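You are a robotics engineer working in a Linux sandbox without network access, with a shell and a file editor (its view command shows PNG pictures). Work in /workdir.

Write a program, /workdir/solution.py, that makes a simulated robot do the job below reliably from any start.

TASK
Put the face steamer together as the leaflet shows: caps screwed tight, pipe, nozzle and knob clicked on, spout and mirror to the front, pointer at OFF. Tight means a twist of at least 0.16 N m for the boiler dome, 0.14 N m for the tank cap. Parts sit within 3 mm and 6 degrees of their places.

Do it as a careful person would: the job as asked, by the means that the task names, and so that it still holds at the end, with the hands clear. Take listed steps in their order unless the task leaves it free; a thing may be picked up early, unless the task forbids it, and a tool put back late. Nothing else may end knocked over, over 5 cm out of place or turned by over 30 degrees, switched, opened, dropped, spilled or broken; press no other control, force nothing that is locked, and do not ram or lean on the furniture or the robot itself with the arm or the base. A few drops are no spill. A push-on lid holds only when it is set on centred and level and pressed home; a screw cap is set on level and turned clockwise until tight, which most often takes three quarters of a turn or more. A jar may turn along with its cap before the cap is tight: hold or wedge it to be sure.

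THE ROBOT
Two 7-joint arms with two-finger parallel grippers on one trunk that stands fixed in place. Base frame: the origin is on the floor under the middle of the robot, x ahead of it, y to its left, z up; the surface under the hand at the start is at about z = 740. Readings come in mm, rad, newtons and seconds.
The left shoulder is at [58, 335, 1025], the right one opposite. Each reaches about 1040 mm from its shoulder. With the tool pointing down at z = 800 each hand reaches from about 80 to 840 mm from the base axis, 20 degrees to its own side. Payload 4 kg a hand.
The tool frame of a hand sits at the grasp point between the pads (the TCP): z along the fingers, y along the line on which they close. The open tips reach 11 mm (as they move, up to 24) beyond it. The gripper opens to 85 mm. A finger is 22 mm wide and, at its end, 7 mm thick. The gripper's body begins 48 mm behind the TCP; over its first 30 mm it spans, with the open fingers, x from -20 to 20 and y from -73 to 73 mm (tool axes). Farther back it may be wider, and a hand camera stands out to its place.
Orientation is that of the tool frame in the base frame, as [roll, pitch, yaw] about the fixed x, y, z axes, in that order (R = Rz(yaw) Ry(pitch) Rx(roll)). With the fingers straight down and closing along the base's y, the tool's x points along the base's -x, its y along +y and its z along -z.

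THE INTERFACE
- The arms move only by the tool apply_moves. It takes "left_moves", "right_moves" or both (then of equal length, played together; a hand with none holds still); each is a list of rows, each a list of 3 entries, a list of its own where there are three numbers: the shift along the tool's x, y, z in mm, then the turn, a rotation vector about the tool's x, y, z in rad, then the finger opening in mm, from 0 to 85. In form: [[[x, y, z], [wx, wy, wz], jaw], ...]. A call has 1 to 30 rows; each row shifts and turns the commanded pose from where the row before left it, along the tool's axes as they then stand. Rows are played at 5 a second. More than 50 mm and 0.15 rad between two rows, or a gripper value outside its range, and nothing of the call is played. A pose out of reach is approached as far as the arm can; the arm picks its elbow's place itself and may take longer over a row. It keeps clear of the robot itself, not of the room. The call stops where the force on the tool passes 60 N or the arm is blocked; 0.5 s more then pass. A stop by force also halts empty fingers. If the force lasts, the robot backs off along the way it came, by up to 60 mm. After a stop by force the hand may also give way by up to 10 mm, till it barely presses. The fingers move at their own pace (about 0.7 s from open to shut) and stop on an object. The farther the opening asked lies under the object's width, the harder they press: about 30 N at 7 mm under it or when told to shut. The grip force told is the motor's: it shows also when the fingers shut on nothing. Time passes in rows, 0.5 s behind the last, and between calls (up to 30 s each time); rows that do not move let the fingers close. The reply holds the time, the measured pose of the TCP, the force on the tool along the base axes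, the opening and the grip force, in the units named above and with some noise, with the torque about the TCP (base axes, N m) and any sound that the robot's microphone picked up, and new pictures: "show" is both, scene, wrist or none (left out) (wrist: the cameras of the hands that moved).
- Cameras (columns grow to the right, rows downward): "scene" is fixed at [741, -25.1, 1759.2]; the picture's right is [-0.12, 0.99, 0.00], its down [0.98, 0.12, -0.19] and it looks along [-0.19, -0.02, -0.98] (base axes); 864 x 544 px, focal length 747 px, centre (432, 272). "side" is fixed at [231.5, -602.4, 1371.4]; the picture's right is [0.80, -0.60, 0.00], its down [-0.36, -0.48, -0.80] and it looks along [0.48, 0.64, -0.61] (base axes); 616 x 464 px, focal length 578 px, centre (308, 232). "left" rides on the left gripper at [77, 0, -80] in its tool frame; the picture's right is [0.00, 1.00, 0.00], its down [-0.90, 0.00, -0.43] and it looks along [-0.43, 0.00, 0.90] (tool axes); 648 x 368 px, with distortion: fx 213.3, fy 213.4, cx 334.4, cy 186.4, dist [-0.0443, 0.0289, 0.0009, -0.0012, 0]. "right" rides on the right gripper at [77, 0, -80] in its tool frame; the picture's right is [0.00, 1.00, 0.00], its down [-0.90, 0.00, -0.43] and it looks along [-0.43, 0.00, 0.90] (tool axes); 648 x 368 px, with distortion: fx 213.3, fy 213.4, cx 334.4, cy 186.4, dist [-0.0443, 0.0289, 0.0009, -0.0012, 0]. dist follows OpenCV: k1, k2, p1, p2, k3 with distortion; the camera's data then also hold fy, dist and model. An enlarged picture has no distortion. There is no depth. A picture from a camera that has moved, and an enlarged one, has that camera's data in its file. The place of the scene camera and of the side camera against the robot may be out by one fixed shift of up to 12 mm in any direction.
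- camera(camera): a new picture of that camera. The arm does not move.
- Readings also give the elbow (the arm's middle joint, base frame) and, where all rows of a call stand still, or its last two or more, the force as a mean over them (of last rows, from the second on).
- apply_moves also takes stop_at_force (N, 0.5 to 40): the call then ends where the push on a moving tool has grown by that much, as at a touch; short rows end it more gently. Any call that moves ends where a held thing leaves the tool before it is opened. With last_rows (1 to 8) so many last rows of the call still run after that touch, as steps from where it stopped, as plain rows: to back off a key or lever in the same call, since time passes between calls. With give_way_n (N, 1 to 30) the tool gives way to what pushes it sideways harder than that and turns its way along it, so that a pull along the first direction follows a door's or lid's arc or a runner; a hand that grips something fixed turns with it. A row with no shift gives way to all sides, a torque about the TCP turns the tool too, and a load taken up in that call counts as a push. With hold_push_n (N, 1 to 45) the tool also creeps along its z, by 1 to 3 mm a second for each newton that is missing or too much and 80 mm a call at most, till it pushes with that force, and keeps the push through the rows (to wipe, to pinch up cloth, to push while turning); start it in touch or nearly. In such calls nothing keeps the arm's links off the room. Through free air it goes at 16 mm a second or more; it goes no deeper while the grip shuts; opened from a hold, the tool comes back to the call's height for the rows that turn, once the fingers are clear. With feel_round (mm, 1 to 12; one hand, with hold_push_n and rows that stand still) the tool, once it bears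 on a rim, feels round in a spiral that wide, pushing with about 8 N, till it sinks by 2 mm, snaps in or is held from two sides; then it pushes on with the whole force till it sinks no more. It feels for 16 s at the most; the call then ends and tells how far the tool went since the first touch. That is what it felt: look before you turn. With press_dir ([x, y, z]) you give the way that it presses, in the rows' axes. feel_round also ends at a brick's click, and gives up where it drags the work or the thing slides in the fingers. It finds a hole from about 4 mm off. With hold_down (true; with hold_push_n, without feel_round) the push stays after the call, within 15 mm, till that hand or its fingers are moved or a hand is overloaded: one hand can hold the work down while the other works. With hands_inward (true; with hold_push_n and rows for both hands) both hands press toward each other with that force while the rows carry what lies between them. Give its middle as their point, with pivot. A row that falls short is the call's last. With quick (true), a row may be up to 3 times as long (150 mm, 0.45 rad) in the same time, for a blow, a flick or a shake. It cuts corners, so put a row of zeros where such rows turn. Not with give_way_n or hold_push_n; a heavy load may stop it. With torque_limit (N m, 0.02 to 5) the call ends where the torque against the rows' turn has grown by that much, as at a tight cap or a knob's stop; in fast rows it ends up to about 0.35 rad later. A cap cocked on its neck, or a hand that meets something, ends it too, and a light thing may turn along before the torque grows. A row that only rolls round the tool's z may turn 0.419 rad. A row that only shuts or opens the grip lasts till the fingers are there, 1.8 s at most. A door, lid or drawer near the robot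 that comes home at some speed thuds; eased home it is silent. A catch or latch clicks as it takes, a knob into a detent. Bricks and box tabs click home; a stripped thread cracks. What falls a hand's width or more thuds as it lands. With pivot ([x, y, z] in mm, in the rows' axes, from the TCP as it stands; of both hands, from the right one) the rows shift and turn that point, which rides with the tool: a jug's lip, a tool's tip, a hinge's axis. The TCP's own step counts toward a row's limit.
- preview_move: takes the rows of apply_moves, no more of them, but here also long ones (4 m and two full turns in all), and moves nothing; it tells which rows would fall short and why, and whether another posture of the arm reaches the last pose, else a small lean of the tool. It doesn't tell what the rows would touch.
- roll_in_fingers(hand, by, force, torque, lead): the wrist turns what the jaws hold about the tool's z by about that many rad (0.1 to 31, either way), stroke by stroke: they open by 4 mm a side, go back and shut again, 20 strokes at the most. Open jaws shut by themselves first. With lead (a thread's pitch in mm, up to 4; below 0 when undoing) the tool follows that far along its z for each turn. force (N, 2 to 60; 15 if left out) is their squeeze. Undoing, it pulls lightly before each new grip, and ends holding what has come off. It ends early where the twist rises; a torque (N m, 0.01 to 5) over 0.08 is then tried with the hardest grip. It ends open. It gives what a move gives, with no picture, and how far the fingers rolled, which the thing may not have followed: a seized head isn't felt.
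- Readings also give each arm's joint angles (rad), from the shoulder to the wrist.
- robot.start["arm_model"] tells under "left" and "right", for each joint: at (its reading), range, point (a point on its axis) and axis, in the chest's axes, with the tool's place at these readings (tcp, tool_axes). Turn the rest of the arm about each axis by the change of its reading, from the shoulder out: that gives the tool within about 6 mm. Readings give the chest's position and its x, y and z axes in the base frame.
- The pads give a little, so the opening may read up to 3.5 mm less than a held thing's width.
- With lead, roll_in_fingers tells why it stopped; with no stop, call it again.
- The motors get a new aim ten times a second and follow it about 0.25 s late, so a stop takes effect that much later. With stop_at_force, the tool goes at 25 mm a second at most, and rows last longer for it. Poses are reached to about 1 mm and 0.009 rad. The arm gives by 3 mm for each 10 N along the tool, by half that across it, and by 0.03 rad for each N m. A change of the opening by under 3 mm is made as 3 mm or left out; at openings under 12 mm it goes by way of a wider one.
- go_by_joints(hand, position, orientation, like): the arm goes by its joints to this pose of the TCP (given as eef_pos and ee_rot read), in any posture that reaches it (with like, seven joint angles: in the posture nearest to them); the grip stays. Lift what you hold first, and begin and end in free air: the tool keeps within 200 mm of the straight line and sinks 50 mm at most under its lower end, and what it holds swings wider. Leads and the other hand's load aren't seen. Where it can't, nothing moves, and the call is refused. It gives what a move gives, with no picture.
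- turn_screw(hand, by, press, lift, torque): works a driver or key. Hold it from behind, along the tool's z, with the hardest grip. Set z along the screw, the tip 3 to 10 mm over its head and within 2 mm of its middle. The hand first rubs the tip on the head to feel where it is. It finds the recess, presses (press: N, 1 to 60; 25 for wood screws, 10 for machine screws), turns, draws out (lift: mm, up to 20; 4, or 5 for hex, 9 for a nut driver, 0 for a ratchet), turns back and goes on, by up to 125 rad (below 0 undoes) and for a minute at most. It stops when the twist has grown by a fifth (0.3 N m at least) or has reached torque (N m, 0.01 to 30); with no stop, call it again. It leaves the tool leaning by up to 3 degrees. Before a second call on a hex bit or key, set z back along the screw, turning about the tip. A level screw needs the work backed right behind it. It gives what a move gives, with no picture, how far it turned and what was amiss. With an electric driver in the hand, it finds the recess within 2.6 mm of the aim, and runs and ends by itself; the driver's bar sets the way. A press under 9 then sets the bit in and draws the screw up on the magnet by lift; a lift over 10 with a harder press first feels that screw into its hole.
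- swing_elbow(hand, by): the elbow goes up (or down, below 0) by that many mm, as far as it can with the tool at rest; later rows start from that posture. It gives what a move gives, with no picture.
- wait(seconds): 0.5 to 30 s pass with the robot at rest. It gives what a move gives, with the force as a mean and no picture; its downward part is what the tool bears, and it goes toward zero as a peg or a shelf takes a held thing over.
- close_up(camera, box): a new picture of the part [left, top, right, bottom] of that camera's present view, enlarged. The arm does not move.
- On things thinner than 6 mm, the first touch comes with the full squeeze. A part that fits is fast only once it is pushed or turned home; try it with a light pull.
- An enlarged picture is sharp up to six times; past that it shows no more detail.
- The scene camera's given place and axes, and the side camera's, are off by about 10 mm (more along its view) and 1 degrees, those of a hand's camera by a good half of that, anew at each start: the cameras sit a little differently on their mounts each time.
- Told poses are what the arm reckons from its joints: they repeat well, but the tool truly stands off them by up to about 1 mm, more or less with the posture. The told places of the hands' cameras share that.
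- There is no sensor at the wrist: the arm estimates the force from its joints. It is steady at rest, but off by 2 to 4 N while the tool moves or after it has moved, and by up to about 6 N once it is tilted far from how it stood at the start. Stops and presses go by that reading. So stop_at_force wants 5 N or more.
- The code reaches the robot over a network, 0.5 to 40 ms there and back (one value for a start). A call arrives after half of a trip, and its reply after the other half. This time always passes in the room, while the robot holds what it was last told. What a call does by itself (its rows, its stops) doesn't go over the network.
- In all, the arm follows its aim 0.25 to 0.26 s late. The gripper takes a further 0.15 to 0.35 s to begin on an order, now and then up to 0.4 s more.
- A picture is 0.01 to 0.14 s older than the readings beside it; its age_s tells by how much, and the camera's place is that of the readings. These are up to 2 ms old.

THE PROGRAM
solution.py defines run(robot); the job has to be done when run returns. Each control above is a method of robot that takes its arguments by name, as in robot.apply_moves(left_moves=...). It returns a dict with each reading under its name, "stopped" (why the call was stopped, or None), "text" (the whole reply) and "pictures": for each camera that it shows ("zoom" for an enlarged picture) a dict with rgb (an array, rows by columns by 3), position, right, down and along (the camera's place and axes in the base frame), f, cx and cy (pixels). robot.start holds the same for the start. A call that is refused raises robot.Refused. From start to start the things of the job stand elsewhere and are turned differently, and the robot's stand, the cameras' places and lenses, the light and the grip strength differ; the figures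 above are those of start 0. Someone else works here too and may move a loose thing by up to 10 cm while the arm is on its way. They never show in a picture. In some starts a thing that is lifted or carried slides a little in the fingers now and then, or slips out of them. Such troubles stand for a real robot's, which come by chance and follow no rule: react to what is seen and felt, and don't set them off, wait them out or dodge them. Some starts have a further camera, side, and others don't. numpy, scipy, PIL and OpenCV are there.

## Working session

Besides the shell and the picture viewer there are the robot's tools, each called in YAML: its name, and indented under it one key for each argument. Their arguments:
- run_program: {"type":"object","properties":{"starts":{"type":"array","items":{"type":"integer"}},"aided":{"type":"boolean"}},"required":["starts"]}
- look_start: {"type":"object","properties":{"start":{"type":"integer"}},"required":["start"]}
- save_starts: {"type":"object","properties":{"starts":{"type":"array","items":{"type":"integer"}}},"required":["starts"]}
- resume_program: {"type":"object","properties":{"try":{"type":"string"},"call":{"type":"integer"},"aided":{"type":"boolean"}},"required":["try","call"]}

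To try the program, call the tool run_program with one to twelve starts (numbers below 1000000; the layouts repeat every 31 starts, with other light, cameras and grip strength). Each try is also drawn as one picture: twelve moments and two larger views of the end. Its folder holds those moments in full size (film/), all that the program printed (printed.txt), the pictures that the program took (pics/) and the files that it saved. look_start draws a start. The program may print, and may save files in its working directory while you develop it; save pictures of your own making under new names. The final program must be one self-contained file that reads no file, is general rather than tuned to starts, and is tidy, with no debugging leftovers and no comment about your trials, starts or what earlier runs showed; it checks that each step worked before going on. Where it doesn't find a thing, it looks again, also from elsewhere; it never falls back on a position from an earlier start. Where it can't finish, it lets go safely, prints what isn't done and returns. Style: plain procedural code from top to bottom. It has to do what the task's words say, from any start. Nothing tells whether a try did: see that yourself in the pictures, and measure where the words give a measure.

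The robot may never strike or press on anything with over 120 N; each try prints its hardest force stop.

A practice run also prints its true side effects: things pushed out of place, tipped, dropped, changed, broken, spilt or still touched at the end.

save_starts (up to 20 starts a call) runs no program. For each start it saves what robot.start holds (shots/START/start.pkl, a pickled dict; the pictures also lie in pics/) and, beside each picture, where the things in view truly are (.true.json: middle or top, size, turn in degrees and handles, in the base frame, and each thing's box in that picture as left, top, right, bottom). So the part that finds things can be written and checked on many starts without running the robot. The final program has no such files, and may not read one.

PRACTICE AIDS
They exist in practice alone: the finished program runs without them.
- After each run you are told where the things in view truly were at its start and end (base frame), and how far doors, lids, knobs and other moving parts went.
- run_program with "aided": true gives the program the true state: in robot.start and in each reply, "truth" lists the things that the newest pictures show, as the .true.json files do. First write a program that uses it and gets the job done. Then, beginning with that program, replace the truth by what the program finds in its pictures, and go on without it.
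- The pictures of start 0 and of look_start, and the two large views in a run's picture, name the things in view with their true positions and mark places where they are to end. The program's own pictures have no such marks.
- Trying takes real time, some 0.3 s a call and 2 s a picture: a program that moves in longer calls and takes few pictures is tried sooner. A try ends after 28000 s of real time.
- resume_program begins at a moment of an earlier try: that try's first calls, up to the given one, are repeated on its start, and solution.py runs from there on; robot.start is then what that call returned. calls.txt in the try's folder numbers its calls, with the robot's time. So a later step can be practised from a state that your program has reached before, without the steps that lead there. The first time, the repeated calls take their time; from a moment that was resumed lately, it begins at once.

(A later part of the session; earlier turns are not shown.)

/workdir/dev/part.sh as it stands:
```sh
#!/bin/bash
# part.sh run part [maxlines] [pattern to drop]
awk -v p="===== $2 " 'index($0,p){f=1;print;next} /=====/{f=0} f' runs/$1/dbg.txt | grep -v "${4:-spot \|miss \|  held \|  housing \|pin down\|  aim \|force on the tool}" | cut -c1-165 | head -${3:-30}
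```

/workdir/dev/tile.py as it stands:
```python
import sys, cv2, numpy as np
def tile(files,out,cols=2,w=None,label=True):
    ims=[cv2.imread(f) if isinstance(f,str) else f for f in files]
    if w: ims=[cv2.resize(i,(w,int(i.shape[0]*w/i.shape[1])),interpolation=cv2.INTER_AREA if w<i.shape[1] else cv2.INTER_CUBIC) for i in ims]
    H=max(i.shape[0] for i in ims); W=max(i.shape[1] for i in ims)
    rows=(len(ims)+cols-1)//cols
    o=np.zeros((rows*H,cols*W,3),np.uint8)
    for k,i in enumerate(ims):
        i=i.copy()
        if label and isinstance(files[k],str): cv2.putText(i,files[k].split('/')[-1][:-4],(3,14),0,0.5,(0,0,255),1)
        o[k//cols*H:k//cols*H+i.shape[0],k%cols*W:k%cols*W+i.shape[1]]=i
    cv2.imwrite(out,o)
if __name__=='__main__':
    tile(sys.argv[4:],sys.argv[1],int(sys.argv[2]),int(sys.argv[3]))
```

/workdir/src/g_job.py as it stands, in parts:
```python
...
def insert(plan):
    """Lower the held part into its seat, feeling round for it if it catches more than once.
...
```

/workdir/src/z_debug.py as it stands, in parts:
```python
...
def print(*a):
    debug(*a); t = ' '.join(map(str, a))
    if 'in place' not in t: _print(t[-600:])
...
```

run_program:
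  starts: [188,191,192,193,195,196,197,198,199,200,203,204]
  aided: true

```text
start 188: the program ran to its end; ended at 727 s after 383 calls; force stops 0; side effects: none; picture: runs/024_start188/film.png
truly, at the start (base frame, mm): steamer housing middle [593.0, 50.0, 772.0], turned -92.0 degrees; boiler cup middle [515.0, 267.0, 772.0], turned -92.0 degrees; sealing ring middle [715.0, 383.0, 755.0], turned -92.0 degrees; herb basket middle [710.0, 258.0, 759.0], turned -92.0 degrees; cucumber chunk middle [667.0, 320.0, 764.0], turned -92.0 degrees; water tank middle [511.0, -258.0, 790.0], turned -90.0 degrees; filter cartridge middle [611.0, -138.0, 779.0], turned -90.0 degrees; battery pack middle [611.0, -258.0, 772.0], turned -90.0 degrees; scent vial middle [561.0, -198.0, 768.0], turned -90.0 degrees; stem mirror middle [708.0, -263.0, 821.0], turned -90.0 degrees; boiler dome middle [525.0, 391.0, 783.0], turned -92.0 degrees; steam pipe middle [610.0, 258.0, 771.0], turned -92.0 degrees; nozzle head middle [622.0, 393.0, 769.0], turned -127.0 degrees; tank cap middle [511.0, -138.0, 758.0], turned -90.0 degrees; timer knob middle [706.0, -133.0, 753.0], turned -40.0 degrees; blue tank tray middle [606.0, -198.0, 752.0], turned -90.0 degrees
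truly, at the end (base frame, mm): steamer housing middle [589.0, 50.0, 772.0], turned -96.0 degrees; boiler cup middle [609.0, 100.0, 794.0], turned -108.0 degrees; sealing ring middle [609.0, 101.0, 808.0], turned -129.0 degrees; herb basket middle [608.0, 100.0, 817.0], turned -119.0 degrees; cucumber chunk middle [608.0, 101.0, 826.0], turned -118.0 degrees; water tank middle [605.0, -7.0, 818.0], turned -7.0 degrees; filter cartridge middle [606.0, -6.0, 839.0], turned -87.0 degrees; battery pack middle [538.0, -6.0, 794.0], turned -96.0 degrees; scent vial middle [544.0, 55.0, 796.0], turned -65.0 degrees; stem mirror middle [724.0, -211.0, 771.0], turned -100.0 degrees; boiler dome middle [609.0, 100.0, 832.0], turned 72.0 degrees; steam pipe middle [609.0, 100.0, 882.0], turned -98.0 degrees; nozzle head middle [600.0, 101.0, 921.0], turned -97.0 degrees; tank cap middle [605.0, -7.0, 866.0], turned 103.0 degrees; timer knob middle [545.0, 113.0, 801.0], turned -96.0 degrees; blue boiler tray middle [617.0, 322.0, 746.0], turned -92.0 degrees
cup 34, tank 33, filter 27, ring 41, basket 26, cucumber 26, dome 92, cap 90, knob 36, vial 27, battery* 72, pipe 44, nozzle 40, mirror FAIL

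start 191: the program ran to its end; ended at 865 s after 463 calls; force stops 0; side effects: none; picture: runs/024_start191/film.png
truly, at the start (base frame, mm): steamer housing middle [647.0, 48.0, 772.0], turned -82.0 degrees; boiler cup middle [567.0, 250.0, 772.0], turned -90.0 degrees; sealing ring middle [762.0, 375.0, 755.0], turned -90.0 degrees; herb basket middle [762.0, 250.0, 759.0], turned -90.0 degrees; cucumber chunk middle [717.0, 310.0, 764.0], turned -90.0 degrees; water tank middle [569.0, -282.0, 790.0], turned -97.0 degrees; filter cartridge middle [683.0, -174.0, 779.0], turned -97.0 degrees; battery pack middle [669.0, -294.0, 772.0], turned -97.0 degrees; scent vial middle [626.0, -228.0, 768.0], turned -97.0 degrees; stem mirror middle [764.0, -310.0, 821.0], turned -97.0 degrees; boiler dome middle [572.0, 375.0, 783.0], turned -90.0 degrees; steam pipe middle [662.0, 245.0, 771.0], turned -90.0 degrees; nozzle head middle [669.0, 381.0, 769.0], turned -125.0 degrees; tank cap middle [583.0, -163.0, 758.0], turned -97.0 degrees; timer knob middle [778.0, -181.0, 753.0], turned -47.0 degrees; blue boiler tray middle [667.0, 310.0, 746.0], turned -90.0 degrees
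truly, at the end (base frame, mm): steamer housing middle [647.0, 48.0, 772.0], turned -82.0 degrees; boiler cup middle [655.0, 101.0, 794.0], turned -102.0 degrees; sealing ring middle [654.0, 101.0, 808.0], turned -133.0 degrees; herb basket middle [655.0, 100.0, 817.0], turned 123.0 degrees; cucumber chunk middle [656.0, 101.0, 826.0], turned -112.0 degrees; water tank middle [676.0, -4.0, 818.0], turned -83.0 degrees; filter cartridge middle [676.0, -5.0, 839.0], turned -81.0 degrees; battery pack middle [610.0, -18.0, 794.0], turned -82.0 degrees; scent vial middle [602.0, 42.0, 796.0], turned -59.0 degrees; stem mirror middle [785.0, 99.0, 759.0], turned -91.0 degrees; boiler dome middle [655.0, 101.0, 832.0], turned 77.0 degrees; steam pipe middle [655.0, 101.0, 882.0], turned -96.0 degrees; nozzle head middle [645.0, 100.0, 920.0], turned -83.0 degrees; tank cap middle [676.0, -4.0, 866.0], turned 101.0 degrees; timer knob middle [590.0, 98.0, 801.0], turned -82.0 degrees; blue boiler tray middle [667.0, 310.0, 746.0], turned -90.0 degrees
cup 35, tank 34, filter 28, ring 41, basket* 134, cucumber 33, dome 98, cap 125, knob 49, vial 32, battery 28, pipe 46, nozzle 40, mirror FAIL

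start 192: the program ran to its end; ended at 964 s after 466 calls; force stops 0; side effects: none; picture: runs/024_start192/film.png
truly, at the start (base frame, mm): steamer housing middle [590.0, -12.0, 772.0], turned -90.0 degrees; boiler cup middle [525.0, 193.0, 772.0], turned -93.0 degrees; sealing ring middle [726.0, 309.0, 755.0], turned -93.0 degrees; herb basket middle [720.0, 184.0, 759.0], turned -93.0 degrees; cucumber chunk middle [678.0, 246.0, 764.0], turned -93.0 degrees; water tank middle [527.0, -343.0, 790.0], turned -84.0 degrees; filter cartridge middle [614.0, -213.0, 779.0], turned -84.0 degrees; battery pack middle [626.0, -333.0, 772.0], turned -84.0 degrees; scent vial middle [570.0, -278.0, 768.0], turned -84.0 degrees; stem mirror middle [723.0, -328.0, 821.0], turned -84.0 degrees; boiler dome middle [536.0, 318.0, 783.0], turned -93.0 degrees; steam pipe middle [620.0, 184.0, 771.0], turned -93.0 degrees; nozzle head middle [633.0, 319.0, 769.0], turned -128.0 degrees; tank cap middle [514.0, -223.0, 758.0], turned -84.0 degrees; timer knob middle [708.0, -199.0, 753.0], turned -34.0 degrees; blue boiler tray middle [628.0, 249.0, 746.0], turned -93.0 degrees
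truly, at the end (base frame, mm): steamer housing middle [590.0, -12.0, 772.0], turned -91.0 degrees; boiler cup middle [606.0, 40.0, 794.0], turned -114.0 degrees; sealing ring middle [606.0, 39.0, 808.0], turned -114.0 degrees; herb basket middle [606.0, 40.0, 817.0], turned -113.0 degrees; cucumber chunk middle [605.0, 40.0, 826.0], turned -114.0 degrees; water tank middle [612.0, -67.0, 818.0], turned -2.0 degrees; filter cartridge middle [610.0, -66.0, 839.0], turned -78.0 degrees; battery pack middle [544.0, -72.0, 794.0], turned 89.0 degrees; scent vial middle [544.0, -11.0, 796.0], turned -45.0 degrees; stem mirror middle [650.0, -15.0, 849.0], turned -90.0 degrees; boiler dome middle [606.0, 40.0, 832.0], turned 77.0 degrees; steam pipe middle [606.0, 40.0, 882.0], turned -104.0 degrees; nozzle head middle [596.0, 40.0, 921.0], turned -91.0 degrees; tank cap middle [612.0, -67.0, 866.0], turned 35.0 degrees; timer knob middle [541.0, 47.0, 801.0], turned -90.0 degrees; blue tank tray middle [615.0, -273.0, 752.0], turned -84.0 degrees
cup 35, tank* 76, filter 27, ring 40, basket 26, cucumber 27, dome 102, cap 85, knob 36, vial 29, battery 33, pipe 46, nozzle 40, mirror* 292

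start 193: the program ran to its end; ended at 1584 s after 551 calls; force stops 0; side effects: none; picture: runs/024_start193/film.png
truly, at the start (base frame, mm): steamer housing middle [663.0, 1.0, 772.0], turned -102.0 degrees; boiler cup middle [570.0, 203.0, 772.0], turned -86.0 degrees; sealing ring middle [755.0, 342.0, 755.0], turned -86.0 degrees; herb basket middle [764.0, 217.0, 759.0], turned -86.0 degrees; cucumber chunk middle [715.0, 274.0, 764.0], turned -86.0 degrees; water tank middle [539.0, -325.0, 790.0], turned -101.0 degrees; filter cartridge middle [661.0, -227.0, 779.0], turned -101.0 degrees; battery pack middle [637.0, -345.0, 772.0], turned -101.0 degrees; scent vial middle [600.0, -276.0, 768.0], turned -101.0 degrees; stem mirror middle [731.0, -369.0, 821.0], turned -101.0 degrees; boiler dome middle [566.0, 328.0, 783.0], turned -86.0 degrees; steam pipe middle [665.0, 205.0, 771.0], turned -86.0 degrees; nozzle head middle [662.0, 341.0, 769.0], turned -121.0 degrees; tank cap middle [563.0, -208.0, 758.0], turned -101.0 degrees; timer knob middle [755.0, -241.0, 753.0], turned -51.0 degrees; blue boiler tray middle [665.0, 270.0, 746.0], turned -86.0 degrees
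truly, at the end (base frame, mm): steamer housing middle [653.0, 10.0, 772.0], turned -119.0 degrees; boiler cup middle [691.0, 48.0, 794.0], turned -103.0 degrees; sealing ring middle [691.0, 49.0, 808.0], turned -99.0 degrees; herb basket middle [691.0, 48.0, 817.0], turned -104.0 degrees; cucumber chunk middle [691.0, 48.0, 826.0], turned -124.0 degrees; water tank middle [646.0, -49.0, 818.0], turned -30.0 degrees; filter cartridge middle [647.0, -48.0, 839.0], turned -101.0 degrees; battery pack middle [585.0, -21.0, 794.0], turned -119.0 degrees; scent vial middle [613.0, 31.0, 796.0], turned -80.0 degrees; stem mirror middle [787.0, -10.0, 745.0], turned -5.0 degrees; boiler dome middle [691.0, 48.0, 832.0], turned 36.0 degrees; steam pipe middle [691.0, 48.0, 882.0], turned -95.0 degrees; nozzle head middle [683.0, 53.0, 920.0], turned -120.0 degrees; tank cap middle [646.0, -49.0, 866.0], turned 48.0 degrees; timer knob middle [637.0, 84.0, 801.0], turned -117.0 degrees; blue tank tray middle [644.0, -286.0, 752.0], turned -101.0 degrees
cup 34, tank* 87, filter 27, ring* 86, basket 26, cucumber 26, dome 120, cap 90, knob 36, vial 30, battery 29, pipe 44, nozzle 42, mirror FAIL

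start 195: the program ran to its end; ended at 876 s after 462 calls; force stops 0; side effects: none; picture: runs/024_start195/film.png
truly, at the start (base frame, mm): steamer housing middle [641.0, -6.0, 772.0], turned -83.0 degrees; boiler cup middle [567.0, 200.0, 772.0], turned -90.0 degrees; sealing ring middle [762.0, 325.0, 755.0], turned -90.0 degrees; herb basket middle [762.0, 200.0, 759.0], turned -90.0 degrees; cucumber chunk middle [717.0, 260.0, 764.0], turned -90.0 degrees; water tank middle [565.0, -336.0, 790.0], turned -92.0 degrees; filter cartridge middle [668.0, -219.0, 779.0], turned -92.0 degrees; battery pack middle [665.0, -339.0, 772.0], turned -92.0 degrees; scent vial middle [616.0, -278.0, 768.0], turned -92.0 degrees; stem mirror middle [761.0, -346.0, 821.0], turned -92.0 degrees; boiler dome middle [572.0, 325.0, 783.0], turned -90.0 degrees; steam pipe middle [662.0, 195.0, 771.0], turned -90.0 degrees; nozzle head middle [669.0, 331.0, 769.0], turned -125.0 degrees; tank cap middle [568.0, -216.0, 758.0], turned -92.0 degrees; timer knob middle [763.0, -216.0, 753.0], turned -42.0 degrees
truly, at the end (base frame, mm): steamer housing middle [638.0, -5.0, 772.0], turned -91.0 degrees; boiler cup middle [654.0, 46.0, 794.0], turned -110.0 degrees; sealing ring middle [654.0, 46.0, 808.0], turned -141.0 degrees; herb basket middle [654.0, 47.0, 817.0], turned -100.0 degrees; cucumber chunk middle [653.0, 46.0, 826.0], turned -120.0 degrees; water tank middle [660.0, -61.0, 818.0], turned -2.0 degrees; filter cartridge middle [660.0, -60.0, 839.0], turned -55.0 degrees; battery pack middle [592.0, -64.0, 794.0], turned -91.0 degrees; scent vial middle [593.0, -4.0, 796.0], turned -52.0 degrees; stem mirror middle [698.0, -9.0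, 849.0], turned -90.0 degrees; boiler dome middle [654.0, 47.0, 832.0], turned 79.0 degrees; steam pipe middle [654.0, 47.0, 882.0], turned -98.0 degrees; nozzle head middle [644.0, 47.0, 920.0], turned -91.0 degrees; tank cap middle [660.0, -61.0, 866.0], turned 64.0 degrees; timer knob middle [589.0, 54.0, 801.0], turned -91.0 degrees; blue tank tray middle [662.0, -280.0, 752.0], turned -92.0 degrees
cup 35, tank 34, filter* 128, ring 36, basket 25, cucumber 26, dome 84, cap 117, knob 64, vial 33, battery 28, pipe* 90, nozzle 40, mirror 42

start 196: the program ran to its end; ended at 1289 s after 838 calls; force stops 0; side effects: none; picture: runs/024_start196/film.png
truly, at the start (base frame, mm): steamer housing middle [646.0, 48.0, 772.0], turned -100.0 degrees; boiler cup middle [519.0, 263.0, 772.0], turned -83.0 degrees; sealing ring middle [698.0, 410.0, 755.0], turned -83.0 degrees; herb basket middle [712.0, 286.0, 759.0], turned -83.0 degrees; cucumber chunk middle [661.0, 340.0, 764.0], turned -83.0 degrees; water tank middle [499.0, -282.0, 790.0], turned -95.0 degrees; filter cartridge middle [610.0, -172.0, 779.0], turned -95.0 degrees; battery pack middle [599.0, -291.0, 772.0], turned -95.0 degrees; scent vial middle [555.0, -227.0, 768.0], turned -95.0 degrees; stem mirror middle [695.0, -305.0, 821.0], turned -95.0 degrees; boiler dome middle [509.0, 387.0, 783.0], turned -83.0 degrees; steam pipe middle [614.0, 269.0, 771.0], turned -83.0 degrees; nozzle head middle [605.0, 404.0, 769.0], turned -118.0 degrees; tank cap middle [510.0, -163.0, 758.0], turned -95.0 degrees; timer knob middle [705.0, -175.0, 753.0], turned -45.0 degrees; blue tank tray middle [599.0, -231.0, 752.0], turned -95.0 degrees
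truly, at the end (base frame, mm): steamer housing middle [646.0, 49.0, 772.0], turned -101.0 degrees; boiler cup middle [670.0, 97.0, 794.0], turned -93.0 degrees; sealing ring middle [670.0, 97.0, 808.0], turned -113.0 degrees; herb basket middle [670.0, 96.0, 817.0], turned -104.0 degrees; cucumber chunk middle [670.0, 97.0, 826.0], turned -107.0 degrees; water tank middle [657.0, -10.0, 818.0], turned -11.0 degrees; filter cartridge middle [656.0, -10.0, 839.0], turned -12.0 degrees; battery pack middle [590.0, -2.0, 794.0], turned -101.0 degrees; scent vial middle [601.0, 57.0, 796.0], turned -76.0 degrees; stem mirror middle [704.0, 35.0, 849.0], turned -101.0 degrees; boiler dome middle [670.0, 97.0, 832.0], turned 87.0 degrees; steam pipe middle [670.0, 97.0, 882.0], turned -104.0 degrees; nozzle head middle [661.0, 99.0, 921.0], turned -101.0 degrees; tank cap middle [657.0, -10.0, 866.0], turned 53.0 degrees; timer knob middle [607.0, 115.0, 801.0], turned -101.0 degrees; blue boiler tray middle [611.0, 334.0, 746.0], turned -83.0 degrees
cup 34, tank 33, filter* 89, ring 41, basket 25, cucumber 68, dome 98, cap 579, knob 43, vial 29, battery 28, pipe 44, nozzle 40, mirror 71

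start 197: the program ran to its end; ended at 958 s after 505 calls; force stops 0; side effects: none; picture: runs/024_start197/film.png
truly, at the start (base frame, mm): steamer housing middle [693.0, 13.0, 772.0], turned -90.0 degrees; boiler cup middle [564.0, 208.0, 772.0], turned -93.0 degrees; sealing ring middle [765.0, 322.0, 755.0], turned -93.0 degrees; herb basket middle [759.0, 198.0, 759.0], turned -93.0 degrees; cucumber chunk middle [717.0, 260.0, 764.0], turned -93.0 degrees; water tank middle [562.0, -311.0, 790.0], turned -98.0 degrees; filter cartridge middle [678.0, -206.0, 779.0], turned -98.0 degrees; battery pack middle [661.0, -325.0, 772.0], turned -98.0 degrees; scent vial middle [620.0, -258.0, 768.0], turned -98.0 degrees; stem mirror middle [757.0, -343.0, 821.0], turned -98.0 degrees; boiler dome middle [575.0, 332.0, 783.0], turned -93.0 degrees; steam pipe middle [659.0, 198.0, 771.0], turned -93.0 degrees; nozzle head middle [672.0, 333.0, 769.0], turned -128.0 degrees; tank cap middle [579.0, -192.0, 758.0], turned -98.0 degrees; timer knob middle [772.0, -214.0, 753.0], turned -48.0 degrees; towel middle [672.0, -588.0, 761.0], its own corners [[583.0, -556.0, 743.0], [706.0, -631.0, 743.0], [817.0, -608.0, 743.0], [590.0, -520.0, 743.0]], 26% lying open
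truly, at the end (base frame, mm): steamer housing middle [692.0, 13.0, 772.0], turned -91.0 degrees; boiler cup middle [707.0, 65.0, 794.0], turned -103.0 degrees; sealing ring middle [707.0, 65.0, 808.0], turned -109.0 degrees; herb basket middle [707.0, 65.0, 817.0], turned -105.0 degrees; cucumber chunk middle [708.0, 66.0, 826.0], turned -118.0 degrees; water tank middle [714.0, -42.0, 818.0], turned -1.0 degrees; filter cartridge middle [712.0, -42.0, 839.0], turned -80.0 degrees; battery pack middle [646.0, -47.0, 794.0], turned -91.0 degrees; scent vial middle [646.0, 14.0, 796.0], turned -68.0 degrees; stem mirror middle [835.0, -297.0, 748.0], turned 0.0 degrees; boiler dome middle [708.0, 65.0, 832.0], turned 66.0 degrees; steam pipe middle [708.0, 65.0, 882.0], turned -103.0 degrees; nozzle head middle [698.0, 65.0, 920.0], turned -91.0 degrees; tank cap middle [714.0, -42.0, 866.0], turned 121.0 degrees; timer knob middle [643.0, 72.0, 801.0], turned -91.0 degrees; blue tank tray middle [664.0, -266.0, 752.0], turned -98.0 degrees
cup 34, tank* 76, filter 27, ring 40, basket* 68, cucumber 100, dome* 149, cap 131, knob 36, vial 32, battery 28, pipe 44, nozzle 40, mirror FAIL

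start 198: the program ran to its end; ended at 722 s after 410 calls; force stops 0; side effects: none; picture: runs/024_start198/film.png
truly, at the start (base frame, mm): steamer housing middle [642.0, -53.0, 772.0], turned -99.0 degrees; boiler cup middle [512.0, 162.0, 772.0], turned -91.0 degrees; sealing ring middle [709.0, 284.0, 755.0], turned -91.0 degrees; herb basket middle [707.0, 159.0, 759.0], turned -91.0 degrees; cucumber chunk middle [663.0, 220.0, 764.0], turned -91.0 degrees; water tank middle [520.0, -378.0, 790.0], turned -95.0 degrees; filter cartridge middle [631.0, -268.0, 779.0], turned -95.0 degrees; battery pack middle [619.0, -388.0, 772.0], turned -95.0 degrees; scent vial middle [575.0, -323.0, 768.0], turned -95.0 degrees; stem mirror middle [715.0, -401.0, 821.0], turned -95.0 degrees; boiler dome middle [519.0, 287.0, 783.0], turned -91.0 degrees; steam pipe middle [607.0, 155.0, 771.0], turned -91.0 degrees; nozzle head middle [616.0, 291.0, 769.0], turned -126.0 degrees; tank cap middle [531.0, -259.0, 758.0], turned -95.0 degrees; timer knob middle [726.0, -272.0, 753.0], turned -45.0 degrees; blue tank tray middle [620.0, -327.0, 752.0], turned -95.0 degrees
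truly, at the end (base frame, mm): steamer housing middle [644.0, -52.0, 772.0], turned -102.0 degrees; boiler cup middle [669.0, -4.0, 794.0], turned -113.0 degrees; sealing ring middle [669.0, -5.0, 808.0], turned -103.0 degrees; herb basket middle [669.0, -4.0, 817.0], turned -102.0 degrees; cucumber chunk middle [669.0, -5.0, 826.0], turned -114.0 degrees; water tank middle [654.0, -110.0, 818.0], turned -13.0 degrees; filter cartridge middle [653.0, -109.0, 839.0], turned -79.0 degrees; battery pack middle [586.0, -101.0, 794.0], turned -102.0 degrees; scent vial middle [599.0, -42.0, 796.0], turned -67.0 degrees; stem mirror middle [704.0, -67.0, 849.0], turned -102.0 degrees; boiler dome middle [669.0, -4.0, 832.0], turned 17.0 degrees; steam pipe middle [669.0, -4.0, 882.0], turned -103.0 degrees; nozzle head middle [659.0, -2.0, 920.0], turned -102.0 degrees; tank cap middle [654.0, -110.0, 866.0], turned 51.0 degrees; timer knob middle [607.0, 15.0, 801.0], turned -101.0 degrees; blue tank tray middle [620.0, -330.0, 752.0], turned -96.0 degrees
cup 34, tank 30, filter 28, ring 72, basket 25, cucumber 26, dome 102, cap 92, knob 37, vial 28, battery 38, pipe 45, nozzle 47, mirror 51

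start 199: the program ran to its end; ended at 1846 s after 920 calls; force stops 0; side effects: none; picture: runs/024_start199/film.png
truly, at the start (base frame, mm): steamer housing middle [640.0, 5.0, 772.0], turned -92.0 degrees; boiler cup middle [525.0, 197.0, 772.0], turned -88.0 degrees; sealing ring middle [716.0, 328.0, 755.0], turned -88.0 degrees; herb basket middle [720.0, 203.0, 759.0], turned -88.0 degrees; cucumber chunk middle [673.0, 261.0, 764.0], turned -88.0 degrees; water tank middle [531.0, -305.0, 790.0], turned -93.0 degrees; filter cartridge middle [636.0, -190.0, 779.0], turned -93.0 degrees; battery pack middle [631.0, -310.0, 772.0], turned -93.0 degrees; scent vial middle [584.0, -248.0, 768.0], turned -93.0 degrees; stem mirror middle [727.0, -320.0, 821.0], turned -93.0 degrees; boiler dome middle [526.0, 322.0, 783.0], turned -88.0 degrees; steam pipe middle [620.0, 195.0, 771.0], turned -88.0 degrees; nozzle head middle [623.0, 331.0, 769.0], turned -123.0 degrees; tank cap middle [536.0, -186.0, 758.0], turned -93.0 degrees; timer knob middle [731.0, -190.0, 753.0], turned -43.0 degrees; blue tank tray middle [628.0, -250.0, 752.0], turned -93.0 degrees
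truly, at the end (base frame, mm): steamer housing middle [641.0, 5.0, 772.0], turned -93.0 degrees; boiler cup middle [659.0, 56.0, 794.0], turned -101.0 degrees; sealing ring middle [659.0, 56.0, 808.0], turned -108.0 degrees; herb basket middle [658.0, 55.0, 817.0], turned -100.0 degrees; cucumber chunk middle [660.0, 55.0, 826.0], turned -110.0 degrees; water tank middle [660.0, -52.0, 818.0], turned -2.0 degrees; filter cartridge middle [660.0, -50.0, 839.0], turned -82.0 degrees; battery pack middle [593.0, -53.0, 794.0], turned -93.0 degrees; scent vial middle [595.0, 7.0, 796.0], turned -60.0 degrees; stem mirror middle [490.0, -8.0, 759.0], turned 10.0 degrees; boiler dome middle [659.0, 56.0, 832.0], turned 124.0 degrees; steam pipe middle [659.0, 56.0, 882.0], turned -101.0 degrees; nozzle head middle [649.0, 56.0, 920.0], turned -93.0 degrees; tank cap middle [660.0, -52.0, 866.0], turned 85.0 degrees; timer knob middle [594.0, 65.0, 801.0], turned -91.0 degrees; blue tank tray middle [612.0, -248.0, 752.0], turned -89.0 degrees
cup 33, tank 33, filter 27, ring 41, basket 25, cucumber 26, dome* 255, cap 434, knob 38, vial 27, battery 28, pipe 45, nozzle 39, mirror FAIL

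start 200: the program ran to its end; ended at 1042 s after 532 calls; force stops 0; side effects: none; picture: runs/024_start200/film.png
truly, at the start (base frame, mm): steamer housing middle [658.0, 17.0, 772.0], turned -89.0 degrees; boiler cup middle [567.0, 200.0, 772.0], turned -90.0 degrees; sealing ring middle [762.0, 325.0, 755.0], turned -90.0 degrees; herb basket middle [762.0, 200.0, 759.0], turned -90.0 degrees; cucumber chunk middle [717.0, 260.0, 764.0], turned -90.0 degrees; water tank middle [536.0, -316.0, 790.0], turned -101.0 degrees; filter cartridge middle [657.0, -218.0, 779.0], turned -101.0 degrees; battery pack middle [634.0, -335.0, 772.0], turned -101.0 degrees; scent vial middle [596.0, -267.0, 768.0], turned -101.0 degrees; stem mirror middle [728.0, -359.0, 821.0], turned -101.0 degrees; boiler dome middle [572.0, 325.0, 783.0], turned -90.0 degrees; steam pipe middle [662.0, 195.0, 771.0], turned -90.0 degrees; nozzle head middle [669.0, 331.0, 769.0], turned -125.0 degrees; tank cap middle [559.0, -198.0, 758.0], turned -101.0 degrees; timer knob middle [751.0, -231.0, 753.0], turned -51.0 degrees; blue boiler tray middle [667.0, 260.0, 746.0], turned -90.0 degrees
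truly, at the end (base frame, mm): steamer housing middle [658.0, 17.0, 772.0], turned -89.0 degrees; boiler cup middle [671.0, 69.0, 794.0], turned -98.0 degrees; sealing ring middle [671.0, 69.0, 808.0], turned -129.0 degrees; herb basket middle [670.0, 69.0, 817.0], turned -98.0 degrees; cucumber chunk middle [671.0, 69.0, 826.0], turned -103.0 degrees; water tank middle [681.0, -38.0, 818.0], turned -90.0 degrees; filter cartridge middle [682.0, -37.0, 839.0], turned -85.0 degrees; battery pack middle [614.0, -44.0, 794.0], turned -89.0 degrees; scent vial middle [612.0, 16.0, 796.0], turned -61.0 degrees; stem mirror middle [717.0, 16.0, 849.0], turned -90.0 degrees; boiler dome middle [672.0, 69.0, 832.0], turned 82.0 degrees; steam pipe middle [672.0, 69.0, 882.0], turned -99.0 degrees; nozzle head middle [662.0, 69.0, 921.0], turned -89.0 degrees; tank cap middle [681.0, -38.0, 866.0], turned 8.0 degrees; timer knob middle [607.0, 74.0, 801.0], turned -90.0 degrees; blue tank tray middle [640.0, -276.0, 752.0], turned -101.0 degrees
cup 33, tank* 78, filter* 68, ring 40, basket 24, cucumber* 68, dome 82, cap* 166, knob* 80, vial 27, battery 29, pipe 45, nozzle 40, mirror* 193

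start 203: the program ran to its end; ended at 897 s after 494 calls; force stops 0; side effects: none; picture: runs/024_start203/film.png
truly, at the start (base frame, mm): steamer housing middle [663.0, 5.0, 772.0], turned -95.0 degrees; boiler cup middle [577.0, 197.0, 772.0], turned -91.0 degrees; sealing ring middle [774.0, 319.0, 755.0], turned -91.0 degrees; herb basket middle [772.0, 194.0, 759.0], turned -91.0 degrees; cucumber chunk middle [728.0, 254.0, 764.0], turned -91.0 degrees; water tank middle [569.0, -339.0, 790.0], turned -88.0 degrees; filter cartridge middle [666.0, -216.0, 779.0], turned -88.0 degrees; battery pack middle [669.0, -336.0, 772.0], turned -88.0 degrees; scent vial middle [618.0, -278.0, 768.0], turned -88.0 degrees; stem mirror middle [766.0, -338.0, 821.0], turned -88.0 degrees; boiler dome middle [584.0, 322.0, 783.0], turned -91.0 degrees; steam pipe middle [671.0, 190.0, 771.0], turned -91.0 degrees; nozzle head middle [681.0, 326.0, 769.0], turned -126.0 degrees; tank cap middle [566.0, -219.0, 758.0], turned -88.0 degrees; timer knob middle [760.0, -209.0, 753.0], turned -38.0 degrees; blue tank tray middle [662.0, -276.0, 752.0], turned -88.0 degrees
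truly, at the end (base frame, mm): steamer housing middle [662.0, 5.0, 772.0], turned -95.0 degrees; boiler cup middle [682.0, 55.0, 794.0], turned -105.0 degrees; sealing ring middle [681.0, 55.0, 808.0], turned -126.0 degrees; herb basket middle [682.0, 54.0, 817.0], turned -106.0 degrees; cucumber chunk middle [682.0, 55.0, 826.0], turned -107.0 degrees; water tank middle [679.0, -52.0, 818.0], turned -6.0 degrees; filter cartridge middle [679.0, -52.0, 839.0], turned -65.0 degrees; battery pack middle [612.0, -50.0, 794.0], turned -95.0 degrees; scent vial middle [617.0, 9.0, 796.0], turned -53.0 degrees; stem mirror middle [722.0, -3.0, 849.0], turned -94.0 degrees; boiler dome middle [682.0, 55.0, 832.0], turned 51.0 degrees; steam pipe middle [682.0, 55.0, 882.0], turned -96.0 degrees; nozzle head middle [672.0, 56.0, 921.0], turned -96.0 degrees; tank cap middle [679.0, -52.0, 866.0], turned 115.0 degrees; timer knob middle [618.0, 67.0, 801.0], turned -94.0 degrees; blue tank tray middle [663.0, -279.0, 752.0], turned -89.0 degrees
cup 35, tank 46, filter 27, ring 41, basket 25, cucumber 26, dome* 194, cap* 148, knob 57, vial 29, battery 33, pipe 46, nozzle 41, mirror 79

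start 204: the program ran to its end; ended at 816 s after 444 calls; force stops 0; side effects: none; picture: runs/024_start204/film.png
truly, at the start (base frame, mm): steamer housing middle [603.0, -50.0, 772.0], turned -99.0 degrees; boiler cup middle [517.0, 150.0, 772.0], turned -90.0 degrees; sealing ring middle [712.0, 275.0, 755.0], turned -90.0 degrees; herb basket middle [712.0, 150.0, 759.0], turned -90.0 degrees; cucumber chunk middle [667.0, 210.0, 764.0], turned -90.0 degrees; water tank middle [513.0, -400.0, 790.0], turned -88.0 degrees; filter cartridge middle [608.0, -276.0, 779.0], turned -88.0 degrees; battery pack middle [613.0, -396.0, 772.0], turned -88.0 degrees; scent vial middle [561.0, -338.0, 768.0], turned -88.0 degrees; stem mirror middle [710.0, -397.0, 821.0], turned -88.0 degrees; boiler dome middle [522.0, 275.0, 783.0], turned -90.0 degrees; steam pipe middle [612.0, 145.0, 771.0], turned -90.0 degrees; nozzle head middle [619.0, 281.0, 769.0], turned -125.0 degrees; tank cap middle [508.0, -280.0, 758.0], turned -88.0 degrees; timer knob middle [703.0, -267.0, 753.0], turned -38.0 degrees; blue boiler tray middle [617.0, 210.0, 746.0], turned -90.0 degrees
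truly, at the end (base frame, mm): steamer housing middle [599.0, -49.0, 772.0], turned -106.0 degrees; boiler cup middle [627.0, -3.0, 794.0], turned -104.0 degrees; sealing ring middle [627.0, -2.0, 808.0], turned -128.0 degrees; herb basket middle [627.0, -3.0, 817.0], turned -115.0 degrees; cucumber chunk middle [627.0, -3.0, 826.0], turned -122.0 degrees; water tank middle [605.0, -108.0, 818.0], turned -17.0 degrees; filter cartridge middle [605.0, -107.0, 839.0], turned -74.0 degrees; battery pack middle [539.0, -94.0, 794.0], turned 74.0 degrees; scent vial middle [555.0, -36.0, 796.0], turned -63.0 degrees; stem mirror middle [656.0, -67.0, 849.0], turned -106.0 degrees; boiler dome middle [627.0, -3.0, 832.0], turned 75.0 degrees; steam pipe middle [627.0, -3.0, 882.0], turned -95.0 degrees; nozzle head middle [618.0, 0.0, 921.0], turned -106.0 degrees; tank cap middle [605.0, -108.0, 866.0], turned 86.0 degrees; timer knob middle [566.0, 21.0, 801.0], turned -105.0 degrees; blue tank tray middle [606.0, -336.0, 752.0], turned -88.0 degrees
cup 34, tank 56, filter 28, ring 40, basket 26, cucumber* 107, dome 100, cap 87, knob 38, vial 34, battery 32, pipe 46, nozzle 40, mirror 78
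```

```bash
cd /workdir; for s in 188 191 193 197 199; do echo "#### $s"; dev/part.sh 024_start$s mirror 34 "spot \|miss \|  held \|  housing \|pin down\|  aim \|force on the tool\|doubt"; done
```

```text
#### 188
[363 650] ===== mirror real 1486 cpu 43
[363 650] plan mirror right cost 6.2 w 58.0 lean 0 tilt 0->0 tool 0/10->0/10 wind 2->33 bend 74->77 
[368 663]   hover 0.53 [ 0.54  0.25 -0.07 -0.04 -0.27  0.07] true-est [-1.2  0.2  0.2] tilt 1/1 yaw -0
[371 669]   grip 56.60 26.20 [-0.11  0.37 -0.11 -0.17 -0.05 -0.22]
[373 672]    ! DROPPED mirror [ 691.6  -190.97  782.72]
[382 692] inspect mirror [ 740. -172.  744.] score 0.45 [ 710.52 -286.78  767.48] true-est [-1.5  0.3  0.4] tilt 88/88 yaw 6
[382 692] plan mirror left cost inf w 58.0 lean 0 tilt 88->0 tool -0/-88->0/0 wind -18->21 bend 86->81 
[382 692] FAILED no hand can bring the mirror to its place
[383 727] end real 1667 cpu 79
#### 191
[443 785] ===== mirror real 1835 cpu 56
[443 785] plan mirror right cost 9.3 w 58.0 lean 8 tilt 0->0 tool -7/18->-8/18 wind 0->15 bend 64->71 
[448 799]   hover 0.45 [ 0.58 -0.62 -0.27 -0.42 -0.26  0.06] true-est [ 0.7 -0.7  0.4] tilt 1/2 yaw -1
[451 806]   grip 57.60 24.70 [-0.18  0.23  0.1   0.03  0.19 -0.15]
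[453 809]    ! DROPPED mirror [ 737.31 -158.41  790.75]
[462 830] inspect mirror [796. 144. 740.] score 0.43 [785.28  23.66 741.44] true-est [-0.8  0.1  1.1] tilt 79/78 yaw 3
[462 830] plan mirror left cost inf w 58.0 lean 0 tilt 78->0 tool -1/-78->0/0 wind -17->31 bend 96->98 
[462 830] FAILED no hand can bring the mirror to its place
[463 865] end real 1996 cpu 89
#### 193
[417 740] ===== mirror real 1717 cpu 56
[417 740] plan mirror right cost 5.2 w 58.0 lean 0 tilt 0->0 tool -0/10->0/10 wind 8->51 bend 75->77 
[422 753]   hover 0.52 [ 0.68 -0.2  -0.19 -0.11 -0.4   0.29] true-est [0.7 0.5 0.4] tilt 1/2 yaw 0
[425 760]   grip 56.70 25.20 [0.22 0.11 0.01 0.12 0.13 0.08]
[427 763]    ! DROPPED mirror [ 716.74 -215.53  791.93]
[436 782] inspect mirror [ 748. -408.  744.] score 0.05 [ 681.97 -501.48  746.26] true-est [ 64.5 463.1 -60.3] tilt 90/40 yaw -168
[443 828] inspect mirror [708. -96. 740.] score 0.08 [ 774.53 -181.46  762.89] true-est [ 87.1 152.6 -14.6] tilt 90/92 yaw -94
[449 869] inspect mirror [ 718.26 -215.11  744.  ] score 0.07 [ 672.54 -161.67  753.69] true-est [ 46.2 186.3  -0.4] tilt 90/96 yaw 112
[455 913] inspect mirror [ 730.1  -369.35  744.  ] score 0.07 [ 667.01 -413.57  744.09] true-est [111.  401.4 -75.5] tilt 90/7 yaw -91
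[461 956] inspect mirror [ 772. -368.  740.] score 0.04 [ 805.32 -270.52  744.01] true-est [ 20.9 323.9 -18.4] tilt 90/75 yaw -153
[468 1001] inspect mirror [692. -76. 792.] score 0.07 [742.27   0.06 788.83] true-est [ 90.9  51.5 -47.4] tilt 90/87 yaw -148
[474 1036] inspect mirror [ 660. -228.  744.] score 0.06 [ 665.94 -166.49  751.05] true-est [ 50.9 187.9  -1.2] tilt 90/93 yaw 109
[482 1083] inspect mirror [ 748. -408.  744.] score 0.05 [ 796.97 -290.32  746.37] true-est [ 21.4 350.7  -1.8] tilt 90/89 yaw -161
[489 1126] inspect mirror [708. -96. 740.] score 0.06 [ 729.24 -155.95  808.76] true-est [118.6  99.6 -72.8] tilt 90/83 yaw 123
[495 1168] inspect mirror [ 718.26 -215.11  744.  ] score 0.06 [ 667.58 -159.89  749.41] true-est [ 49.8 182.5  -0.2] tilt 90/93 yaw 110
[501 1212] inspect mirror [ 730.1  -369.35  744.  ] score 0.04 [ 700.52 -396.37  743.36] true-est [ 85.3 416.7 -69.1] tilt 90/23 yaw -104
[507 1255] inspect mirror [ 772. -368.  740.] score 0.04 [ 799.41 -297.69  798.5 ] true-est [ 19.5 352.7 -27.4] tilt 90/110 yaw -160
[514 1301] inspect mirror [692. -76. 792.] score 0.09 [727.53  27.79 807.11] true-est [126.3  -0.5 -70.6] tilt 90/83 yaw -124
[520 1337] inspect mirror [ 660. -228.  744.] score 0.06 [ 667.65 -163.86  744.84] true-est [ 50.1 187.5   1.2] tilt 90/91 yaw 111
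[526 1378] inspect mirror [ 776.26 -215.11  744.  ] score 0.06 [ 753.22 -192.75  738.38] true-est [-38.5 170.4 -17. ] tilt 90/72 yaw 72
[532 1422] inspect mirror [ 747.26 -164.88  740.  ] score 0.06 [ 669.01 -157.07  755.18] true-est [ 49.3 181.2  -3. ] tilt 90/95 yaw 112
[538 1463] inspect mirror [ 689.26 -164.88  740.  ] score 0.06 [ 666.94 -163.68  753.18] true-est [ 50.5 186.4  -3. ] tilt 90/94 yaw 110
[544 1507] inspect mirror [ 689.26 -265.34  744.  ] score 0.03 [ 735.5  -319.66  803.81] true-est [ 24.  243.9 -29.6] tilt 90/112 yaw 19
[550 1551] inspect mirror [ 747.26 -265.34  744.  ] score 0.06 [ 670.04 -159.28  748.34] true-est [ 48.9 185.1   0.5] tilt 90/93 yaw 113
[550 1551] FAILED the mirror was not found
[551 1584] end real 3316 cpu 599
#### 197
[485 878] ===== mirror real 2089 cpu 75
[485 878] plan mirror right cost 10.9 w 58.0 lean -15 tilt 0->0 tool 14/-18->14/-18 wind 175->201 bend 50->58 
[490 893]   hover 0.41 [ 1.19 -0.79 -0.27 -0.13 -0.38 -0.18] true-est [0.1 0.1 0.3] tilt 1/1 yaw -0
[493 899]   grip 57.80 21.30 [-0.35 -0.05 -0.27 -0.09 -0.18 -0.27]
[495 902]    ! DROPPED mirror [ 754.45 -324.71  773.54]
[504 923] inspect mirror [ 808. -256.  744.] score 0.35 [ 834.75 -373.51  742.31] true-est [-0.5 -0.3  0.9] tilt 87/86 yaw -0
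[504 923] plan mirror left cost inf w 58.0 lean 0 tilt 86->0 tool 78/11->0/0 wind 84->24 bend 71->104 
[504 923] FAILED no hand can bring the mirror to its place
[505 958] end real 2248 cpu 108
#### 199
[691 1113] ===== mirror real 2697 cpu 68
[691 1113] plan mirror right cost 9.3 w 58.0 lean 8 tilt 0->0 tool -8/10->-8/10 wind -2->27 bend 62->69 
[696 1126]   hover 0.55 [ 0.56 -0.46 -0.11 -0.36 -0.24  0.01] true-est [ 0.5 -0.2  0.1] tilt 1/2 yaw -0
[699 1133]   grip 56.80 18.20 [ 0.02 -0.36 -0.83  0.01  0.01 -0.07]
[701 1135]    ! heard: thud, thud
[701 1135]    ! DROPPED mirror [ 718.81 -247.12  782.37]
[710 1155] inspect mirror [ 888. -300.  740.] score 0.45 [ 944.5  -422.63  743.02] true-est [-0.7  0.7  2.3] tilt 90/90 yaw 0
[710 1155] plan mirror right cost 17.6 w 58.1 lean -55 tilt 90->0 tool -36/0->44/32 wind 66->21 bend 55->136 swivel
[714 1188]   hover 0.29 [ 0.65  0.26 -0.32 -0.35 -0.11  1.32] true-est [-0.5  1.1  0.9] tilt 90/91 yaw 1
[717 1193]   grip 57.10 18.50 [-0.05 -0.37 -0.52  0.27  0.31 -0.11]
[720 1200]        chose 0.70 w 57.10 true-est [-0.4  0.3  0.4] tilt 0/0 yaw 1
[722 1201]        chose 0.70 w 57.10 true-est [-0.1 -0.4  0.9] tilt 0/0 yaw 0
[724 1204]   set down [-0.8  -1.39 -0.84 -0.22  0.44  0.42] [0.7, -3.3, 3.9]
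[725 1209]   swivelled [-0.34  0.96 -1.   -0.24  0.22  0.07] [1.1, 0.5, 2.8] 57.10
[727 1210]        chose 0.72 w 57.10 true-est [1.  0.1 0.4] tilt 3/3 yaw -0
[729 1214]        chose 0.71 w 57.10 true-est [0.5 0.4 0.2] tilt 4/4 yaw -0
[731 1216]        chose 0.68 w 57.10 true-est [ 1.1 -0.   0.4] tilt 1/0 yaw -0
[735 1220]   down [-0.13  0.84 25.61  0.25  0.1   0.06] [-1.8, -1.0, 3.1]
[737 1221]        chose 0.70 w 57.10 true-est [ 1.4  0.7 -0.1] tilt 1/1 yaw 0
[739 1223]        chose 0.69 w 57.10 true-est [0.4 0.7 0.3] tilt 0/0 yaw 0
[743 1227]   down [-1.62  1.63 26.25  0.35  0.36 -0.09] [0.2, 1.6, 2.5]
[744 1244]   felt [-1.54  1.39 19.29  0.25 -0.16  0.23] [-1.2, -1.4, 7.4]
[746 1246]        chose 0.56 w 56.80 true-est [0.4 0.7 0.2] tilt 10/10 yaw 0
[748 1248]        chose 0.62 w 56.80 true-est [ 0.4 -0.1  0.3] tilt 1/0 yaw 0
[752 1252]   down [-0.64  1.91 25.34  0.4   0.53  0.16] [1.1, 0.6, 2.0]
[753 1263]   felt [  6.84  -1.42 -57.12  -0.54  -4.74   1.4 ] [0.9, -1.2, 0.8]
[754 1263]        chose 0.05 w 56.80 true-est [ 36.2 -14.1  28.1] tilt 65/5 yaw -32
[761 1274]   check 0.01/0.00 [-0.04 -0.13 -0.09  1.82 -0.22 -3.24] [-0.22 -1.4   5.35  9.35 -2.42 -3.28] true-est [ 55.5  -7.9 -55.2] tilt 79/0 yaw -14
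[764 1279]   check 0.01/0.01 [-0.02  0.02 -0.06  0.03 -0.21  0.54] [ 0.08  0.06  6.76  0.18 -0.21  0.92] true-est [ 55.1  -8.2 -55.2] tilt 79/0 yaw -14
[766 1283]   check 0.02/0.03 [ 0.18  0.11  0.31 -1.42  1.52 -1.33] [ 0.23 -0.78  5.6   9.05  4.69 -5.79] true-est [ 55.   -8.3 -54.8] tilt 79/0 yaw -14
[768 1287]   check 0.01/0.04 [ 0.03  0.   -0.04 -0.21 -0.12 -0.57] [ 1.04 -1.82  3.25  9.37  8.18 -6.25] true-est [ 55.3  -8.5 -54.9] tilt 79/0 yaw -14
[776 1306] inspect mirror [704.   4. 792.] score 0.40 [822.03 -27.41 752.96] true-est [ 1.6 -1.2  9.9] tilt 79/66 yaw 1
[776 1306] plan mirror right cost 21.9 w 58.1 lean 65 tilt 66->0 tool 5/-13->-55/-25 wind 194->208 bend 69->143 swivel
[781 1343]   hover 0.53 [ 0.62  0.96  0.31  0.83 -0.07 -0.24] true-est [ 3.7 -0.3 10. ] tilt 79/68 yaw 2
```

```bash
cd /workdir && dev/part.sh 024_start199 mirror 120 "spot \|miss \|  held \|  housing \|pin down\|  aim \|force on the tool\|doubt" | tail -n +34 | head -70; python3 - <<'E'
import cv2,glob,sys
sys.path.insert(0,'dev')
from tile import tile
print(cv2.imread(sorted(glob.glob('runs/024_start188/film/*'))[-1]).shape)
tile([cv2.imread(sorted(glob.glob('runs/024_start%d/film/*'%s))[-1]) for s in (188,191,193,197)],'/tmp/v.png',2,760)
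E
```

```text
[781 1343]   hover 0.53 [ 0.62  0.96  0.31  0.83 -0.07 -0.24] true-est [ 3.7 -0.3 10. ] tilt 79/68 yaw 2
[784 1348]   grip 50.80 0.70 [ 1.71  0.22 -3.01 -0.33  0.2   0.09]
[794 1370] inspect mirror [708.   8. 792.] score 0.40 [824.48 -21.82 753.36] true-est [ 1.2 -1.5  9.6] tilt 80/67 yaw -0
[794 1370] plan mirror right cost 19.1 w 58.1 lean -65 tilt 67->0 tool -4/10->60/18 wind 25->33 bend 72->144 swivel
[799 1409]   hover 0.24 [-4.08 -0.02 -0.52 -0.18  1.64  0.71] true-est [-0.3 -4.7  9.5] tilt 80/68 yaw -5
[802 1414]   grip 47.60 4.20 [-1.64 -0.69 -3.92 -0.23  0.04  0.1 ]
[812 1436] inspect mirror [712.  12. 792.] score 0.40 [824.65 -16.   745.86] true-est [ 1.5 -1.8 13. ] tilt 80/64 yaw 1
[812 1436] plan mirror right cost 23.3 w 58.1 lean -65 tilt 64->0 tool -1/12->60/18 wind 24->33 bend 76->144 swivel
[817 1476]   hover 0.22 [-0.5   0.1  -0.15  0.1   0.12 -0.1 ] true-est [ 1.  -4.8 13. ] tilt 80/64 yaw -3
[820 1481]   grip 51.30 1.20 [-1.63 -0.2  -4.41  0.21  0.13  0.02]
[831 1504] inspect mirror [712.  16. 792.] score 0.38 [827.68  -9.75 747.97] true-est [ 0.6 -2.  11.5] tilt 80/65 yaw -1
[831 1504] plan mirror right cost 22.6 w 58.1 lean -55 tilt 65->0 tool -13/12->48/25 wind 19->25 bend 52->136 swivel
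[836 1543]   hover 0.22 [-9.37  0.6   0.    0.4   4.27  1.95] true-est [-1.7 -7.7 11.1] tilt 80/66 yaw -8
[848 1569] inspect mirror [712.  16. 792.] score 0.39 [827.46  -9.03 746.73] true-est [ 1.4 -2.5 11.7] tilt 80/64 yaw -0
[848 1569] plan mirror right cost 20.6 w 58.1 lean -55 tilt 64->0 tool -12/14->48/25 wind 19->25 bend 52->136 swivel
[853 1608]   hover 0.14 [ 0.13  0.39 -0.06  0.25 -0.21  0.32] true-est [ 0.3 -5.1 11.6] tilt 80/65 yaw -4
[856 1613]   grip 50.50 1.80 [-4.42 -0.3  -5.62  0.54 -0.61 -0.03]
[866 1636] inspect mirror [740.  20. 740.] score 0.43 [831.73 -10.72 758.16] true-est [ 0.1 -0.3  8.9] tilt 80/71 yaw -0
[866 1636] plan mirror right cost 28.3 w 58.1 lean 65 tilt 71->0 tool 10/-12->-50/-32 wind 192->204 bend 62->142 swivel
[871 1677]   hover 0.58 [ 1.49  0.65  0.12  0.39 -0.48 -0.1 ] true-est [2.3 0.5 8.8] tilt 80/72 yaw 1
[883 1702] inspect mirror [740.  20. 740.] score 0.42 [831.75  -9.38 756.39] true-est [ 0.4 -1.2  8.5] tilt 80/70 yaw -1
[883 1702] plan mirror right cost 29.8 w 58.1 lean 65 tilt 70->0 tool 7/-10->-50/-32 wind 192->204 bend 71->142 swivel
[888 1748]   hover 0.55 [ 2.07  1.31  0.31  1.08 -0.74 -0.57] true-est [2.8 0.3 8.6] tilt 80/71 yaw 1
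[891 1754]   grip 57.70 18.60 [  4.8    0.23 -10.88  -0.76   0.63   0.2 ]
[895 1766]        chose 0.65 w 57.70 true-est [-0.   0.2  0.3] tilt 9/9 yaw 3
[897 1767]        chose 0.69 w 57.70 true-est [-0.7  0.5  0.3] tilt 1/0 yaw 2
[899 1770]   set down [ 0.83 -0.36 -0.06 -0.26 -0.17 -0.16] [0.9, -0.8, 4.8]
[900 1775]   swivelled [-0.77  0.26 -0.31 -0.31 -0.35  0.01] [-1.0, -2.3, 2.9] 57.10
[902 1776]        chose 0.64 w 57.10 true-est [-0.7  0.3  0.4] tilt 5/5 yaw -1
[903 1781]    ! right hand out of reach, approached as far as the arm can: row 17 (row 17: joint 6 at its end (1 is at the shoulder); short by 26.0 mm and 0.122 rad)
[904 1782]    ! right hand out of reach, approached as far as the arm can: row 4 (row 4: joint 6 at its end (1 is at the shoulder); short by 10.0 mm and 0.07 rad)
[905 1782]        chose 0.75 w 57.10 true-est [1.2 1.2 0.7] tilt 2/2 yaw 0
[906 1783]    ! right hand out of reach, approached as far as the arm can: row 1 (row 1: joint 6 at its end (1 is at the shoulder); short by 4.0 mm and 0.052 rad)
[907 1783]        chose 0.74 w 57.10 true-est [1.1 1.4 0.8] tilt 2/3 yaw 0
[908 1784]    ! right hand out of reach, approached as far as the arm can: row 1 (row 1: joint 6 at its end (1 is at the shoulder); short by 4.0 mm and 0.052 rad)
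[909 1786]    ! right hand out of reach, approached as far as the arm can: row 7 (row 7: joint 6 at its end (1 is at the shoulder); short by 5.0 mm and 0.035 rad)
[910 1789]    ! right hand out of reach, approached as far as the arm can: row 13 (row 13: joint 6 at its end (1 is at the shoulder); short by 5.0 mm and 0.035 rad)
[910 1789]   set down [ 25.66 -87.54  51.91   2.22  -6.31 -65.2 ] [-0.8, -1.8, -0.5]
[919 1811] inspect mirror [420.96  16.73 740.  ] score 0.31 [565.     4.61 743.31] true-est [-0.6  0.4  0.6] tilt 79/79 yaw 0
[919 1811] plan mirror left cost inf w 58.0 lean 0 tilt 79->0 tool -0/-79->0/0 wind 268->25 bend 79->105 
[919 1811] FAILED no hand can bring the mirror to its place
[920 1846] end real 4104 cpu 325
(400, 640, 3)
```

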